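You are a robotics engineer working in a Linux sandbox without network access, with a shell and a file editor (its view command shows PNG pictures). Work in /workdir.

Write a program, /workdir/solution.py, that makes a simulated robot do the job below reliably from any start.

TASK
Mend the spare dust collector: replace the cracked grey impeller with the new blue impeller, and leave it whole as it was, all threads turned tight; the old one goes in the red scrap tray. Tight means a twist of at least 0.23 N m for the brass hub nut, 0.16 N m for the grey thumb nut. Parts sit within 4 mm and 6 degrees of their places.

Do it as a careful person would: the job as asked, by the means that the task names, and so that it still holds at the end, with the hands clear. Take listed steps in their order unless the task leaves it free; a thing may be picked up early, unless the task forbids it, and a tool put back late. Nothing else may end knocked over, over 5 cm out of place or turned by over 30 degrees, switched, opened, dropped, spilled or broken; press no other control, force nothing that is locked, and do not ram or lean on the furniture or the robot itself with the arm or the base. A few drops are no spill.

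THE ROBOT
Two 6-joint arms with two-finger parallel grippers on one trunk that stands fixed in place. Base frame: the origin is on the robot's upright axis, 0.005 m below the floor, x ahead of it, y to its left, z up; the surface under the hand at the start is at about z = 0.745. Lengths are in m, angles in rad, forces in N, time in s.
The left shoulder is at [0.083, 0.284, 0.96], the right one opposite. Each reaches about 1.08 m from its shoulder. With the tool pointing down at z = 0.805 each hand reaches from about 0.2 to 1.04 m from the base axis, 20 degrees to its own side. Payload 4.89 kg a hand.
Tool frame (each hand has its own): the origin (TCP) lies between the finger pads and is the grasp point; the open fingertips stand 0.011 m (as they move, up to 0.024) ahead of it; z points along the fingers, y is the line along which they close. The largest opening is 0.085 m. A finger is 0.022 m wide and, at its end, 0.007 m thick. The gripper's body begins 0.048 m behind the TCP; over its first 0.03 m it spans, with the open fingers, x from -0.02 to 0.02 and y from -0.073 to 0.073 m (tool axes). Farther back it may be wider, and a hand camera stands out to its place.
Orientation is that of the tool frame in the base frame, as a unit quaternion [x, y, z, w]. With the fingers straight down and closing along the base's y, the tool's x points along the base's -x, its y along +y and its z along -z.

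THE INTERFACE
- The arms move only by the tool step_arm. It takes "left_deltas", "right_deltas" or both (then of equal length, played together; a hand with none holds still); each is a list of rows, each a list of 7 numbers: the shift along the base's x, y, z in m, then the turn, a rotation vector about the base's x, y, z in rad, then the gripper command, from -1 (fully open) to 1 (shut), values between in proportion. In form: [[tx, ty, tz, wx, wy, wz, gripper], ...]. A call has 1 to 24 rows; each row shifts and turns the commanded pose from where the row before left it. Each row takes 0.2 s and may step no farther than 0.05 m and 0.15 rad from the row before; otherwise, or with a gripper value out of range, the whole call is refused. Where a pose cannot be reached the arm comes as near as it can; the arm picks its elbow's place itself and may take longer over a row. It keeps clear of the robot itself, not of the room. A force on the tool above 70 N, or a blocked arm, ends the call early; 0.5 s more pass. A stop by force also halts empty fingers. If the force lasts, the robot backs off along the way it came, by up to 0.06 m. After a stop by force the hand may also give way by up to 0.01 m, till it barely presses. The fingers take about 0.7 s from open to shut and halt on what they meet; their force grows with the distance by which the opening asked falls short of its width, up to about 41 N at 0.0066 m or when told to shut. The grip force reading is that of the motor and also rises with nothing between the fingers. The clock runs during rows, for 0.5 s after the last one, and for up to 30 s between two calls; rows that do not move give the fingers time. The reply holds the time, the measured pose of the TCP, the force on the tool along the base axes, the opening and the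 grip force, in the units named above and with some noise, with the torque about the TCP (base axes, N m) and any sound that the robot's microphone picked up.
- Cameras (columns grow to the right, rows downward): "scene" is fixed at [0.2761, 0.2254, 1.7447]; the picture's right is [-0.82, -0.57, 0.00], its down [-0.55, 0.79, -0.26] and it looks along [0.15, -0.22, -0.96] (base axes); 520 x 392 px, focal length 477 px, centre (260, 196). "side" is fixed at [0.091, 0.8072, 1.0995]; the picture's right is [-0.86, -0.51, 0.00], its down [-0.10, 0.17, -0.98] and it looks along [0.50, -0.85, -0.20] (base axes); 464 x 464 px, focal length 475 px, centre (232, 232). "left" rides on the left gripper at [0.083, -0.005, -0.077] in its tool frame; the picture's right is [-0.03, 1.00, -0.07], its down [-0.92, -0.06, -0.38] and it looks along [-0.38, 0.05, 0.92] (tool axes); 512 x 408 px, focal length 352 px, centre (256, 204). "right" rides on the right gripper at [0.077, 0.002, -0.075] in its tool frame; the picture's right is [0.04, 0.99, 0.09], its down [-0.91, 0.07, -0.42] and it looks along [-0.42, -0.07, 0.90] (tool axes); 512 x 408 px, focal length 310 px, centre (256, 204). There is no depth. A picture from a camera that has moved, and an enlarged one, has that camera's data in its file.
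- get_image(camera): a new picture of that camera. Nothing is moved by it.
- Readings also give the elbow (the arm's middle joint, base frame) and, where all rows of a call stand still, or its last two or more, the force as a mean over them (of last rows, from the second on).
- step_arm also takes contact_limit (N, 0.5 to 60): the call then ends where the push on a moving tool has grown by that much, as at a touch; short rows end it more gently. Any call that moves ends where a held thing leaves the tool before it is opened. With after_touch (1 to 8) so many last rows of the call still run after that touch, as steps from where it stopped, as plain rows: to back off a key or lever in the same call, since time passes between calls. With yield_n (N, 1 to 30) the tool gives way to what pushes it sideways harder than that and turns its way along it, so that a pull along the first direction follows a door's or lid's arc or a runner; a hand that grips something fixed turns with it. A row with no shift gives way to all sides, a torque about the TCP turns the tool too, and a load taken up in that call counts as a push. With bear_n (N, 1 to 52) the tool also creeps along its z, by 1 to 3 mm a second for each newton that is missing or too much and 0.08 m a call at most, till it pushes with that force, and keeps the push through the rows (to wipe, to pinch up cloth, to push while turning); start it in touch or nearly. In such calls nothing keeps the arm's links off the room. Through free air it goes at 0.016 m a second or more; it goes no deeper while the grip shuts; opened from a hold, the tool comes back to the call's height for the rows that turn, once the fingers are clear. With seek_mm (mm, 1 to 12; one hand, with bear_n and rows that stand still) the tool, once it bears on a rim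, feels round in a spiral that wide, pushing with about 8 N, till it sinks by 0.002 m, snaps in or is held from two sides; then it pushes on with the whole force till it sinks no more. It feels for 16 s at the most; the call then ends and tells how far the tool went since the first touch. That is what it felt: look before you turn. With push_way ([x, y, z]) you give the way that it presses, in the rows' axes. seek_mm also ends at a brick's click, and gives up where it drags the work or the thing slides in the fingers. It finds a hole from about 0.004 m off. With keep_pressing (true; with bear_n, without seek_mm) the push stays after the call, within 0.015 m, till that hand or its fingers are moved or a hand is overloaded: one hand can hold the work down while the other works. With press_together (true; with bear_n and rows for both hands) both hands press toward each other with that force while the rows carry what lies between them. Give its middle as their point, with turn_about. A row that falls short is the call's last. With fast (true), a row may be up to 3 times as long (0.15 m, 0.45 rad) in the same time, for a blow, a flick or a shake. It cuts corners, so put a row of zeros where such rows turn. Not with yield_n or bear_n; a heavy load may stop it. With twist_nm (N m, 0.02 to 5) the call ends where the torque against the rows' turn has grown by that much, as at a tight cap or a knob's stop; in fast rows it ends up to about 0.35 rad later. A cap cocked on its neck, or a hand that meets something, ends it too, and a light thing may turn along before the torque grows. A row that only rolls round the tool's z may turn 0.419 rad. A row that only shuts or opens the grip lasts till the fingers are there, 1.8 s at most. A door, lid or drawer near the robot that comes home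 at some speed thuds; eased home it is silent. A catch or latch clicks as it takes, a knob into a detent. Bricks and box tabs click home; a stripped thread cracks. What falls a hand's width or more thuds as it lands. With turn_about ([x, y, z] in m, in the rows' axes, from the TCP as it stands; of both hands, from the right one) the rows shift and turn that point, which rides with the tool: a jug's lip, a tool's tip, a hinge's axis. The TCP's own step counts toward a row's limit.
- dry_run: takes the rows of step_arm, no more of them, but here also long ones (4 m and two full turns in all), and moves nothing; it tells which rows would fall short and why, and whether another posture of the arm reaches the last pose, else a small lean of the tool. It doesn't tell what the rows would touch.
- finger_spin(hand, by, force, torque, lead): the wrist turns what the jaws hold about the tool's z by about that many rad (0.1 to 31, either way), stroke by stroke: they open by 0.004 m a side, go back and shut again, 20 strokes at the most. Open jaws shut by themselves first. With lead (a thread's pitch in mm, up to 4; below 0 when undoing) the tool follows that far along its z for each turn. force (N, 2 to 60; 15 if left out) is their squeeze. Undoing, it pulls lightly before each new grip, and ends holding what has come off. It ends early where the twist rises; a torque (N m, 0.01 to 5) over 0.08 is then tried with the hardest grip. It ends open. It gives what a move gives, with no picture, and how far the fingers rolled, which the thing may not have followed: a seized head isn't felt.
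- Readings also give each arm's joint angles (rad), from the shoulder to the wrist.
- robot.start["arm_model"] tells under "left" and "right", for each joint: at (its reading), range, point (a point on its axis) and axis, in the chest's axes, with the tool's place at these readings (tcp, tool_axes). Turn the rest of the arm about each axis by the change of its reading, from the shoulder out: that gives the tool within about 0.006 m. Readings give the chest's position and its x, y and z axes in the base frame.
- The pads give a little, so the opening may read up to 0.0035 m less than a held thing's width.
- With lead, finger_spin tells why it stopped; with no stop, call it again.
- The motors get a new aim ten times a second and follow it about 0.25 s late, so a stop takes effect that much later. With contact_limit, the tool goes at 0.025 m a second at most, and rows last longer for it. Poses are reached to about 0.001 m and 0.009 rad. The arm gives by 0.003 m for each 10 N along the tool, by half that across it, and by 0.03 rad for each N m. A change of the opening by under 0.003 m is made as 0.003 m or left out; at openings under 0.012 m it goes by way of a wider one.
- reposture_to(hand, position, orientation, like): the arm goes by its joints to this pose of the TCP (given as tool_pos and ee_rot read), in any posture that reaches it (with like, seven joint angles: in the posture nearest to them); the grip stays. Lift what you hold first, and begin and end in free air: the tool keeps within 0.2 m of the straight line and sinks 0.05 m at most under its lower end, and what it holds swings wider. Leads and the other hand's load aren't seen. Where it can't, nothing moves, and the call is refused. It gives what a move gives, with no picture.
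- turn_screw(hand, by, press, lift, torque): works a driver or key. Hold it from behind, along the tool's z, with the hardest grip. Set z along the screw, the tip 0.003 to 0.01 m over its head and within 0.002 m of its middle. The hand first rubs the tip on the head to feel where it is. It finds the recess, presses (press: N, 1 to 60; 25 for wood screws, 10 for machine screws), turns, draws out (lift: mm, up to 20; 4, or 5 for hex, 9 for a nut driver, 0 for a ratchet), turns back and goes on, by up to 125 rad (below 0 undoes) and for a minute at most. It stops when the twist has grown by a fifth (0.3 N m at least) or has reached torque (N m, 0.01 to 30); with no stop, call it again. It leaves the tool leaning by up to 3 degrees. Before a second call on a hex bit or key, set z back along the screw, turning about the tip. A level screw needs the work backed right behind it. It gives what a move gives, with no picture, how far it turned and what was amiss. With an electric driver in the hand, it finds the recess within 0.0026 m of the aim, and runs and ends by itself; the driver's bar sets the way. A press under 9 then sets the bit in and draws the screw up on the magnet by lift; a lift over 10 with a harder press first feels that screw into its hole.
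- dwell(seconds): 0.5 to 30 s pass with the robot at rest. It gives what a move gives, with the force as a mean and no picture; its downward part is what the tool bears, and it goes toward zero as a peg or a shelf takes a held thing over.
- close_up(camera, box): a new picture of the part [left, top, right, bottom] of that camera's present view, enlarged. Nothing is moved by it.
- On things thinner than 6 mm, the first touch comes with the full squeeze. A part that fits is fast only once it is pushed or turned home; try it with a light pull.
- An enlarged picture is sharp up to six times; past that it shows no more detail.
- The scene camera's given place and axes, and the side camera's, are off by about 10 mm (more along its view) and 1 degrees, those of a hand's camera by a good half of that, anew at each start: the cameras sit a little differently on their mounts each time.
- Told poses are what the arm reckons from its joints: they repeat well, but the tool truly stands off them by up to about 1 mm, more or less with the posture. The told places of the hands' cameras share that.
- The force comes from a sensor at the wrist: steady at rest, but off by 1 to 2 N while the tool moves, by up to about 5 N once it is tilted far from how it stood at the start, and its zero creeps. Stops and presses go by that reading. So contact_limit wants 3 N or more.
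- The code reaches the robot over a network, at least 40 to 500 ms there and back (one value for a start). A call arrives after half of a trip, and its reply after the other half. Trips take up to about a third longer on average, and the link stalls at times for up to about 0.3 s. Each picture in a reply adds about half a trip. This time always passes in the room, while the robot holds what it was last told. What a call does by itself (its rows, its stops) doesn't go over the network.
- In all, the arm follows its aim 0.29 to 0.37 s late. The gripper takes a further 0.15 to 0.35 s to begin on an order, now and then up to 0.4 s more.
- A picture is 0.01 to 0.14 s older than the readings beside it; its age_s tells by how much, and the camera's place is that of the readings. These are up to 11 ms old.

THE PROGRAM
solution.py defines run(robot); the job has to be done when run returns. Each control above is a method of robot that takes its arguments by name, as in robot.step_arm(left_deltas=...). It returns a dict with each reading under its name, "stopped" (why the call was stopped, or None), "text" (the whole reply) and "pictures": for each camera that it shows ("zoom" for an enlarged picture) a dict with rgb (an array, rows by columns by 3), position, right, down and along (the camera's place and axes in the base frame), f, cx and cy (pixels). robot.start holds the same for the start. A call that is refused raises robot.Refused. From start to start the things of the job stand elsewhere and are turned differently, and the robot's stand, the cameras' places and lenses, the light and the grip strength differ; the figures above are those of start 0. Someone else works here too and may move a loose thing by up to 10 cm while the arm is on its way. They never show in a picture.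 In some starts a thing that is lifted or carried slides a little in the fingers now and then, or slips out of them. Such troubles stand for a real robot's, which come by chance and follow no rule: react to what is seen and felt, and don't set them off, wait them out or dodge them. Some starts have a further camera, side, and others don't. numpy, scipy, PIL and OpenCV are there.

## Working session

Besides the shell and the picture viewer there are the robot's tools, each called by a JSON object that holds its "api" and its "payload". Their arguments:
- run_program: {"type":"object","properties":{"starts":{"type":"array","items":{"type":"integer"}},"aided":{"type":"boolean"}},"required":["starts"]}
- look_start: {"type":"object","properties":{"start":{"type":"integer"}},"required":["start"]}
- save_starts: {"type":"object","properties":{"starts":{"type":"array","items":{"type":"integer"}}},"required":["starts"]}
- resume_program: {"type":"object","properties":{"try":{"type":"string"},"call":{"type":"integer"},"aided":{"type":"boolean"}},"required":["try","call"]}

Start 0 reads:
t: 0.0
left_tool_pos: [0.6362, 0.3809, 1.0588]
left_ee_rot: [0.0, 1.0, 0.0, 0.0]
left_ft_force: [0.1, -0.2, -0.2]
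left_ft_torque: [0.03, 0.01, 0.0]
left_finger_gap: 0.085
left_gripper_force: 0.0
left_joint angles: [-0.168, 0.183, 0.0, 1.585, 1.768, 1.571, -0.168]
left_elbow: [0.1369, 0.426, 1.378]
right_tool_pos: [0.5583, -0.0504, 1.0864]
right_ee_rot: [0.0, 1.0, 0.001, -0.001]
right_ft_force: [0.3, -0.2, 0.1]
right_ft_torque: [0.03, 0.04, 0.01]
right_finger_gap: 0.085
right_gripper_force: 0.1
right_joint angles: [0.421, 0.276, 0.0, 1.398, 1.672, 1.569, 0.421]
right_elbow: [0.163, -0.366, 1.3689]
chest position: [0.0001, 0.0001, 0.9602]
chest axes: [[1.0, -0.0001, 0.0], [0.0001, 1.0, 0.0], [0.0, 0.0, 1.0]]
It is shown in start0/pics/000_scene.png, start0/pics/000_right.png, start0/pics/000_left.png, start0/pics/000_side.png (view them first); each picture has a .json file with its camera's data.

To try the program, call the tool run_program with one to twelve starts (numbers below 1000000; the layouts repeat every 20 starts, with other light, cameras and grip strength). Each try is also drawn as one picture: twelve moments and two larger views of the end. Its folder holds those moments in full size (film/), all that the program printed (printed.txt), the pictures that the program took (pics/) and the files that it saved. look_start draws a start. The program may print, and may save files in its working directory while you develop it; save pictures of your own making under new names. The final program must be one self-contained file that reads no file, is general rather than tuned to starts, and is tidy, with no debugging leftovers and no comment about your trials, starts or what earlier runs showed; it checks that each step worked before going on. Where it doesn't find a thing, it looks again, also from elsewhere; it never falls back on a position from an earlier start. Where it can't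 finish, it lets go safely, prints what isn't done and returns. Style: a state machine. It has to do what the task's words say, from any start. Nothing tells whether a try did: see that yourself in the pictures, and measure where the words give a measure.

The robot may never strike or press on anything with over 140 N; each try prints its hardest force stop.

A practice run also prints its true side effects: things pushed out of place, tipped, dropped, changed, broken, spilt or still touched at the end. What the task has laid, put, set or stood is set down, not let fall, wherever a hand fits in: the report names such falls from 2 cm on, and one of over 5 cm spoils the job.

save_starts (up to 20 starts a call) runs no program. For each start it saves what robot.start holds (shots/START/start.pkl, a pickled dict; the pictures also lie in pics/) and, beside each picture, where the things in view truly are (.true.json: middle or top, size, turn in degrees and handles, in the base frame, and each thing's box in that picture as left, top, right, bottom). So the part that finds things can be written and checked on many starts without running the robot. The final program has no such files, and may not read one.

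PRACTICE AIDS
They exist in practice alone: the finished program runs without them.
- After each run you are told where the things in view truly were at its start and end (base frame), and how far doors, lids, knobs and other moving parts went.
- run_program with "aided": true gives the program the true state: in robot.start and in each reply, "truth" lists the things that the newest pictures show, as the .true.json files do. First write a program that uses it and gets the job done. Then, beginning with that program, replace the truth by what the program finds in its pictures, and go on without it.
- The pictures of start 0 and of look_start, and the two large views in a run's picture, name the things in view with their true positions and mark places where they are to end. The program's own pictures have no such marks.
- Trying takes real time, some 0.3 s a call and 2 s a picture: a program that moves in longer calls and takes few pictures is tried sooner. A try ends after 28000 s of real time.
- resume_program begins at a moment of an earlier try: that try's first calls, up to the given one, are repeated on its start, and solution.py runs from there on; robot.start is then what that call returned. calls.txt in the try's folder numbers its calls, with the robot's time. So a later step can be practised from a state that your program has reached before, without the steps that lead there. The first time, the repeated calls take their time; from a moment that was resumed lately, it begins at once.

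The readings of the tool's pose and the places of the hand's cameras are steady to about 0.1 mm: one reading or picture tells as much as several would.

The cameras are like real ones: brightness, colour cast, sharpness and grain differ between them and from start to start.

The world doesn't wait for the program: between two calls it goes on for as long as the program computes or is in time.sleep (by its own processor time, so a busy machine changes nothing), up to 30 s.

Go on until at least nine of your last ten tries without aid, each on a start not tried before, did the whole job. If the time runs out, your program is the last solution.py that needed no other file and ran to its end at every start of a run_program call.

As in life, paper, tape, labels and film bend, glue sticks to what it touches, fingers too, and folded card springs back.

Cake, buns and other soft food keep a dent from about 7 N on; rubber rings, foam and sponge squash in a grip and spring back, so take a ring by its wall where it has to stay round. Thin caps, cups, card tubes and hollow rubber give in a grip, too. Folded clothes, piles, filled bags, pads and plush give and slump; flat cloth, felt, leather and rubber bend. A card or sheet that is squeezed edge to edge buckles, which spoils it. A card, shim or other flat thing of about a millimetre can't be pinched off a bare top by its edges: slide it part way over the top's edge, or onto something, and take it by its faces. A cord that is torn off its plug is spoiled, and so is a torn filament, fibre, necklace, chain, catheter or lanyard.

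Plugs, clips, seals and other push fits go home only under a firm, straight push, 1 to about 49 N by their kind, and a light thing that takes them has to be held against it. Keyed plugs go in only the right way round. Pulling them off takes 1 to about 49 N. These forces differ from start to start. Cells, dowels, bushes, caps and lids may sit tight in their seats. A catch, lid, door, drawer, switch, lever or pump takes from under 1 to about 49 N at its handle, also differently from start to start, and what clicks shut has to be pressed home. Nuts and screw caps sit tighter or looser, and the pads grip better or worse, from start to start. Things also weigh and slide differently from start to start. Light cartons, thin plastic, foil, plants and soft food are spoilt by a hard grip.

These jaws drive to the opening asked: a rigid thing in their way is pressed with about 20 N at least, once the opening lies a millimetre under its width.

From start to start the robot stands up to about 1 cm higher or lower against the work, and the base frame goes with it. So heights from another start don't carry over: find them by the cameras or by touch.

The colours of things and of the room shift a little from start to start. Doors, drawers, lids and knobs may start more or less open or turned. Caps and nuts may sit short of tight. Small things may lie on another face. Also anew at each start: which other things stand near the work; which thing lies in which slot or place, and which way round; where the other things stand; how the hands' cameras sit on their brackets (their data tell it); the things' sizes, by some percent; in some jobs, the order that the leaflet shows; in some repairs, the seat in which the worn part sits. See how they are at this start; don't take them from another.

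```bash
cd /workdir; ls -laR . | head -50; for f in start0/pics/*.json; do echo $f; cat $f; echo; done; nproc; free -g; python3 --version
```

```text
.:
total 16
drwxr-xr-x  4 agent agent 4096 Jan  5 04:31 .
drwxr-xr-x 22 root  root  4096 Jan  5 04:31 ..
drwxr-xr-x  2 agent agent 4096 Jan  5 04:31 pics
drwxr-xr-x  3 agent agent 4096 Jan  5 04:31 start0

./pics:
total 8
drwxr-xr-x 2 agent agent 4096 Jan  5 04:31 .
drwxr-xr-x 4 agent agent 4096 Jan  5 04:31 ..

./start0:
total 12
drwxr-xr-x 3 agent agent 4096 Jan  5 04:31 .
drwxr-xr-x 4 agent agent 4096 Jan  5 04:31 ..
drwxr-xr-x 2 agent agent 4096 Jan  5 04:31 pics

./start0/pics:
total 1224
drwxr-xr-x 2 agent agent   4096 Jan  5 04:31 .
drwxr-xr-x 3 agent agent   4096 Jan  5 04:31 ..
-rw-r--r-- 1 agent agent    194 Jan  1  1970 000_left.json
-rw-r--r-- 1 agent agent 245170 Jan  1  1970 000_left.png
-rw-r--r-- 1 agent agent    199 Jan  1  1970 000_right.json
-rw-r--r-- 1 agent agent 325040 Jan  1  1970 000_right.png
-rw-r--r-- 1 agent agent    199 Jan  1  1970 000_scene.json
-rw-r--r-- 1 agent agent 349326 Jan  1  1970 000_scene.png
-rw-r--r-- 1 agent agent    197 Jan  1  1970 000_side.json
-rw-r--r-- 1 agent agent 301608 Jan  1  1970 000_side.png
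start0/pics/000_left.json
{"position": [0.5539, 0.3757, 1.135], "right": [0.032, 0.9973, 0.066], "down": [0.9229, -0.0548, 0.381], "along": [0.3835, 0.0487, -0.9223], "f": 351.5, "cx": 256.0, "cy": 204.0, "age_s": 0.037}
start0/pics/000_right.json
{"position": [0.4792, -0.0482, 1.1597], "right": [-0.036, 0.995, -0.0933], "down": [0.9061, 0.0719, 0.4168], "along": [0.4215, -0.0696, -0.9041], "f": 310.0, "cx": 256.0, "cy": 204.0, "age_s": 0.038}
start0/pics/000_scene.json
{"position": [0.2761, 0.2254, 1.7447], "right": [-0.8234, -0.5674, 0.0], "down": [-0.5474, 0.7943, -0.2637], "along": [0.1496, -0.2171, -0.9646], "f": 476.9, "cx": 260.0, "cy": 196.0, "age_s": 0.075}
start0/pics/000_side.json
{"position": [0.091, 0.8072, 1.0995], "right": [-0.8625, -0.506, 0.0], "down": [-0.0994, 0.1694, -0.9805], "along": [0.4961, -0.8457, -0.1964], "f": 475.4, "cx": 232.0, "cy": 232.0, "age_s": 0.071}
2
               total        used        free      shared  buff/cache   available
Mem:               3           0           3           0           0           3
Swap:              0           0           0
Python 3.13.15
```

View /workdir/start0/pics/000_scene.png

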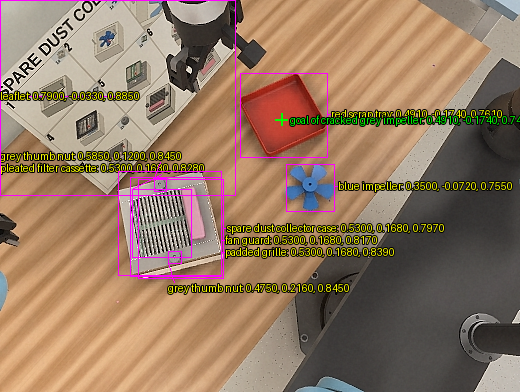

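View /workdir/start0/pics/000_right.png

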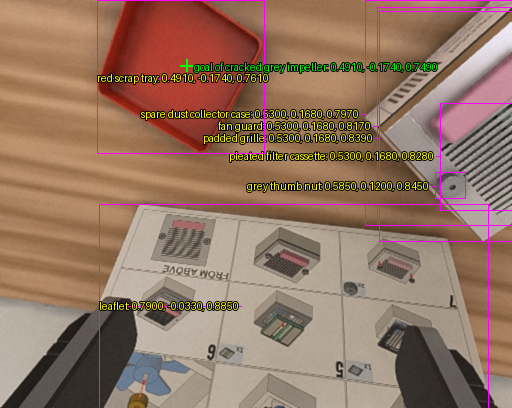

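View /workdir/start0/pics/000_left.png

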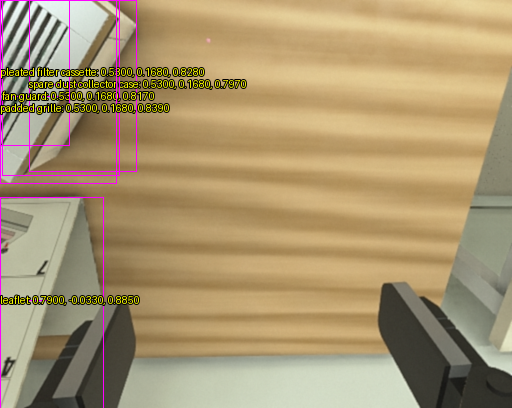

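View /workdir/start0/pics/000_side.png

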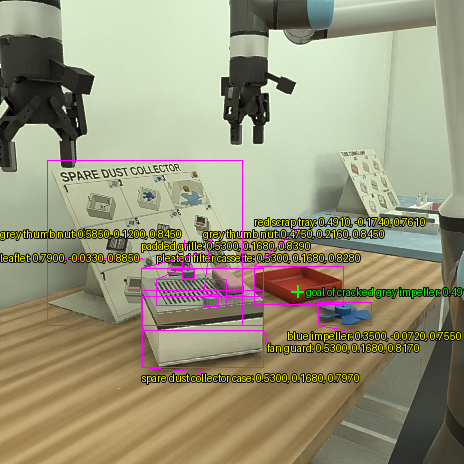

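{"api": "save_starts", "payload": {"starts": [0,1,2,3,4,5,6,7,8,9,10,11,12,13,14,15,16,17,18,19]}}

```text
shots/0: start.pkl, pics/000_scene.true.json, pics/000_right.true.json, pics/000_left.true.json, pics/000_side.true.json
shots/1: start.pkl, pics/000_scene.true.json, pics/000_right.true.json, pics/000_left.true.json, pics/000_side.true.json
shots/2: start.pkl, pics/000_scene.true.json, pics/000_right.true.json, pics/000_left.true.json, pics/000_side.true.json
shots/3: start.pkl, pics/000_scene.true.json, pics/000_right.true.json, pics/000_left.true.json, pics/000_side.true.json
shots/4: start.pkl, pics/000_scene.true.json, pics/000_right.true.json, pics/000_left.true.json, pics/000_side.true.json
shots/5: start.pkl, pics/000_scene.true.json, pics/000_right.true.json, pics/000_left.true.json, pics/000_side.true.json
shots/6: start.pkl, pics/000_scene.true.json, pics/000_right.true.json, pics/000_left.true.json, pics/000_side.true.json
shots/7: start.pkl, pics/000_scene.true.json, pics/000_right.true.json, pics/000_left.true.json, pics/000_side.true.json
shots/8: start.pkl, pics/000_scene.true.json, pics/000_right.true.json, pics/000_left.true.json, pics/000_side.true.json
shots/9: start.pkl, pics/000_scene.true.json, pics/000_right.true.json, pics/000_left.true.json, pics/000_side.true.json
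shots/10: start.pkl, pics/000_scene.true.json, pics/000_right.true.json, pics/000_left.true.json, pics/000_side.true.json
shots/11: start.pkl, pics/000_scene.true.json, pics/000_right.true.json, pics/000_left.true.json, pics/000_side.true.json
shots/12: start.pkl, pics/000_scene.true.json, pics/000_right.true.json, pics/000_left.true.json, pics/000_side.true.json
shots/13: start.pkl, pics/000_scene.true.json, pics/000_right.true.json, pics/000_left.true.json, pics/000_side.true.json
shots/14: start.pkl, pics/000_scene.true.json, pics/000_right.true.json, pics/000_left.true.json, pics/000_side.true.json
shots/15: start.pkl, pics/000_scene.true.json, pics/000_right.true.json, pics/000_left.true.json, pics/000_side.true.json
shots/16: start.pkl, pics/000_scene.true.json, pics/000_right.true.json, pics/000_left.true.json, pics/000_side.true.json
shots/17: start.pkl, pics/000_scene.true.json, pics/000_right.true.json, pics/000_left.true.json, pics/000_side.true.json
shots/18: start.pkl, pics/000_scene.true.json, pics/000_right.true.json, pics/000_left.true.json, pics/000_side.true.json
shots/19: start.pkl, pics/000_scene.true.json, pics/000_right.true.json, pics/000_left.true.json, pics/000_side.true.json
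```

```bash
cd /workdir; ls shots/0 shots/0/pics; cat shots/0/pics/000_scene.true.json; echo; python3 -c "
import pickle
d=pickle.load(open('shots/0/start.pkl','rb'))
for k,v in d.items():
    if k=='pictures':
        for c,p in v.items(): print(c,{a:(b if a!='rgb' else b.shape) for a,b in p.items()})
    else: print(k,':',v)
"; pip list 2>/dev/null
```

```text
shots/0:
pics
start.pkl

shots/0/pics:
000_left.json
000_left.png
000_left.true.json
000_right.json
000_right.png
000_right.true.json
000_scene.json
000_scene.png
000_scene.true.json
000_side.json
000_side.png
000_side.true.json
{"time_s": 0.0, "things": [{"name": "spare dust collector case", "centre": [0.53, 0.168, 0.797], "size": [0.169, 0.169, 0.104], "yaw": -41.0, "tilt": 0, "foot_top_z": [0.745, 0.849], "box": [138, 179, 223, 278]}, {"name": "blue impeller", "centre": [0.35, -0.072, 0.755], "size": [0.103, 0.104, 0.021], "yaw": 127.0, "tilt": 0, "foot_top_z": [0.745, 0.766], "box": [286, 164, 334, 211]}, {"name": "fan guard", "centre": [0.53, 0.168, 0.817], "size": [0.169, 0.169, 0.012], "yaw": -41.0, "tilt": 0, "foot_top_z": [0.811, 0.823], "box": [130, 177, 221, 276]}, {"name": "pleated filter cassette", "centre": [0.53, 0.168, 0.828], "size": [0.124, 0.124, 0.017], "yaw": -41.0, "tilt": 0, "foot_top_z": [0.819, 0.836], "box": [132, 189, 191, 257]}, {"name": "padded grille", "centre": [0.53, 0.168, 0.839], "size": [0.169, 0.169, 0.039], "yaw": -41.0, "tilt": 0, "foot_top_z": [0.819, 0.858], "box": [118, 171, 221, 275]}, {"name": "grey thumb nut", "centre": [0.475, 0.216, 0.845], "size": [0.022, 0.022, 0.012], "yaw": -41.0, "tilt": 0, "foot_top_z": [0.839, 0.852], "box": [168, 251, 181, 263]}, {"name": "grey thumb nut", "centre": [0.585, 0.12, 0.845], "size": [0.022, 0.022, 0.012], "yaw": -41.0, "tilt": 0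, "foot_top_z": [0.839, 0.852], "box": [154, 178, 166, 191]}, {"name": "red scrap tray", "top": [0.491, -0.174, 0.749], "size": [0.14, 0.14], "yaw": 61.0}, {"name": "leaflet", "centre": [0.79, -0.033, 0.885], "size": [0.444, 0.204, 0.28], "yaw": -92.0, "tilt": 0, "foot_top_z": [0.745, 1.025], "box": [0, 0, 235, 195]}, {"name": "red scrap tray", "centre": [0.491, -0.174, 0.761], "size": [0.149, 0.149, 0.031], "yaw": -119.0, "tilt": 0, "foot_top_z": [0.745, 0.777], "box": [240, 73, 327, 157]}]}
stopped : None
text : t: 0.0
left_tool_pos: [0.6362, 0.3809, 1.0588]
left_ee_rot: [0.0, 1.0, 0.0, 0.0]
left_ft_force: [0.1, -0.2, -0.2]
left_ft_torque: [0.03, 0.01, 0.0]
left_finger_gap: 0.085
left_gripper_force: 0.0
left_joint angles: [-0.168, 0.183, 0.0, 1.585, 1.768, 1.571, -0.168]
left_elbow: [0.1369, 0.426, 1.378]
right_tool_pos: [0.5583, -0.0504, 1.0864]
right_ee_rot: [0.0, 1.0, 0.001, -0.001]
right_ft_force: [0.3, -0.2, 0.1]
right_ft_torque: [0.03, 0.04, 0.01]
right_finger_gap: 0.085
right_gripper_force: 0.1
right_joint angles: [0.421, 0.276, 0.0, 1.398, 1.672, 1.569, 0.421]
right_elbow: [0.163, -0.366, 1.3689]
chest position: [0.0001, 0.0001, 0.9602]
chest axes: [[1.0, -0.0001, 0.0], [0.0001, 1.0, 0.0], [0.0, 0.0, 1.0]]
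t : 0.0
left_tool_pos : [0.6362, 0.3809, 1.0588]
left_ee_rot : [0.0, 1.0, 0.0, 0.0]
left_ft_force : [0.1, -0.2, -0.2]
left_ft_torque : [0.03, 0.01, 0.0]
left_finger_gap : 0.085
left_gripper_force : 0.0
left_joint angles : [-0.168, 0.183, 0.0, 1.585, 1.768, 1.571, -0.168]
left_elbow : [0.1369, 0.426, 1.378]
right_tool_pos : [0.5583, -0.0504, 1.0864]
right_ee_rot : [0.0, 1.0, 0.001, -0.001]
right_ft_force : [0.3, -0.2, 0.1]
right_ft_torque : [0.03, 0.04, 0.01]
right_finger_gap : 0.085
right_gripper_force : 0.1
right_joint angles : [0.421, 0.276, 0.0, 1.398, 1.672, 1.569, 0.421]
right_elbow : [0.163, -0.366, 1.3689]
chest position : [0.0001, 0.0001, 0.9602]
chest axes : [[1.0, -0.0001, 0.0], [0.0001, 1.0, 0.0], [0.0, 0.0, 1.0]]
scene {'position': array([0.2761, 0.2254, 1.7447]), 'right': array([-0.8234, -0.5674,  0.    ]), 'down': array([-0.5474,  0.7943, -0.2637]), 'along': array([ 0.1496, -0.2171, -0.9646]), 'f': 476.9, 'cx': 260.0, 'cy': 196.0, 'age_s': 0.075, 'rgb': (392, 520, 3)}
right {'position': array([ 0.4792, -0.0482,  1.1597]), 'right': array([-0.036 ,  0.995 , -0.0933]), 'down': array([0.9061, 0.0719, 0.4168]), 'along': array([ 0.4215, -0.0696, -0.9041]), 'f': 310.0, 'cx': 256.0, 'cy': 204.0, 'age_s': 0.038, 'rgb': (408, 512, 3)}
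left {'position': array([0.5539, 0.3757, 1.135 ]), 'right': array([0.032 , 0.9973, 0.066 ]), 'down': array([ 0.9229, -0.0548,  0.381 ]), 'along': array([ 0.3835,  0.0487, -0.9223]), 'f': 351.5, 'cx': 256.0, 'cy': 204.0, 'age_s': 0.037, 'rgb': (408, 512, 3)}
side {'position': array([0.091 , 0.8072, 1.0995]), 'right': array([-0.8625, -0.506 ,  0.    ]), 'down': array([-0.0994,  0.1694, -0.9805]), 'along': array([ 0.4961, -0.8457, -0.1964]), 'f': 475.4, 'cx': 232.0, 'cy': 232.0, 'age_s': 0.071, 'rgb': (464, 464, 3)}
arm_model : {'left': {'at': [-0.1672, 0.18291, 0.00017, 1.58528, 1.76767, 1.57027, -0.16703], 'range': [[-2.96706, 2.96706], [-1.65806, 1.95477], [0.0, 0.0], [0.03491, 2.86234], [-1.15192, 4.76475], [-2.96706, 2.96706], [-3.05433, 3.05433]], 'point': [[0.06, 0.42, 0.0], [0.083, 0.2839, 0.0], [0.083, 0.2839, 0.0], [0.1374, 0.426, 0.4179], [0.5164, 0.4899, 0.341], [0.5376, 0.3647, 0.341], [0.6361, 0.3813, 0.2409]], 'axis': [[0.0, 0.0, -1.0], [-0.1664, 0.9861, 0.0], [0.0, 0.0, 0.0], [-0.1664, 0.9861, 0.0], [0.1664, -0.9861, 0.0], [0.9861, 0.1664, -0.0006], [0.0005, 0.0006, 1.0]], 'slides': [False, False, False, False, False, False, False], 'tcp': [0.6361, 0.3812, 0.0989], 'tool_axes': [[-1.0, -0.0001, 0.0005], [-0.0001, 1.0, -0.0006], [-0.0005, -0.0006, -1.0]]}, 'right': {'at': [0.41975, 0.27611, 0.0, 1.39731, 1.6729, 1.56923, 0.41993], 'range': [[-2.96706, 2.96706], [-1.65806, 1.95477], [0.0, 0.0], [0.03491, 2.86234], [-1.15192, 4.76475], [-2.96706, 2.96706], [-3.05433, 3.05433]], 'point': [[0.06, -0.42, 0.0], [0.0038, -0.294, 0.0], [0.0038, -0.294, 0.0], [0.1629, -0.3664, 0.4089], [0.519, -0.2074, 0.3687], [0.4673, -0.0915, 0.3687], [0.5585, -0.0506, 0.2686]], 'axis': [[0.0, 0.0, 1.0], [-0.4076, 0.9132, 0.0], [0.0, 0.0, 0.0], [-0.4076, 0.9132, 0.0], [0.4076, -0.9132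, 0.0], [-0.9132, -0.4076, 0.0007], [-0.0012, 0.0011, -1.0]], 'slides': [False, False, False, False, False, False, False], 'tcp': [0.5583, -0.0504, 0.1266], 'tool_axes': [[-1.0, 0.0002, 0.0012], [0.0002, 1.0, 0.0011], [-0.0012, 0.0011, -1.0]]}}
```

```bash
cd /workdir; mkdir -p v; python3 -c "
import pickle,numpy as np,cv2
for part in range(4):
  ims=[]
  for s in range(part*6,min(20,part*6+6)):
    d=pickle.load(open(f'shots/{s}/start.pkl','rb'))
    im=d['pictures']['scene']['rgb'].copy(); print(s,im.shape,list(d['pictures']))
    cv2.putText(im,str(s),(5,25),0,1,(255,255,0),2)
    ims.append(cv2.resize(im,(520,392)))
  while len(ims)<6: ims.append(ims[0]*0)
  cv2.imwrite(f'v/scenes{part}.png',np.vstack([np.hstack(ims[:3]),np.hstack(ims[3:])])[...,::-1])
"
```

```text
0 (392, 520, 3) ['scene', 'right', 'left', 'side']
1 (392, 520, 3) ['scene', 'right', 'left', 'side']
2 (392, 520, 3) ['scene', 'right', 'left', 'side']
3 (392, 520, 3) ['scene', 'right', 'left', 'side']
4 (392, 520, 3) ['scene', 'right', 'left', 'side']
5 (392, 520, 3) ['scene', 'right', 'left', 'side']
6 (392, 520, 3) ['scene', 'right', 'left', 'side']
7 (392, 520, 3) ['scene', 'right', 'left', 'side']
8 (392, 520, 3) ['scene', 'right', 'left', 'side']
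9 (392, 520, 3) ['scene', 'right', 'left', 'side']
10 (392, 520, 3) ['scene', 'right', 'left', 'side']
11 (392, 520, 3) ['scene', 'right', 'left', 'side']
12 (392, 520, 3) ['scene', 'right', 'left', 'side']
13 (392, 520, 3) ['scene', 'right', 'left', 'side']
14 (392, 520, 3) ['scene', 'right', 'left', 'side']
15 (392, 520, 3) ['scene', 'right', 'left', 'side']
16 (392, 520, 3) ['scene', 'right', 'left', 'side']
17 (392, 520, 3) ['scene', 'right', 'left', 'side']
18 (392, 520, 3) ['scene', 'right', 'left', 'side']
19 (392, 520, 3) ['scene', 'right', 'left', 'side']
```

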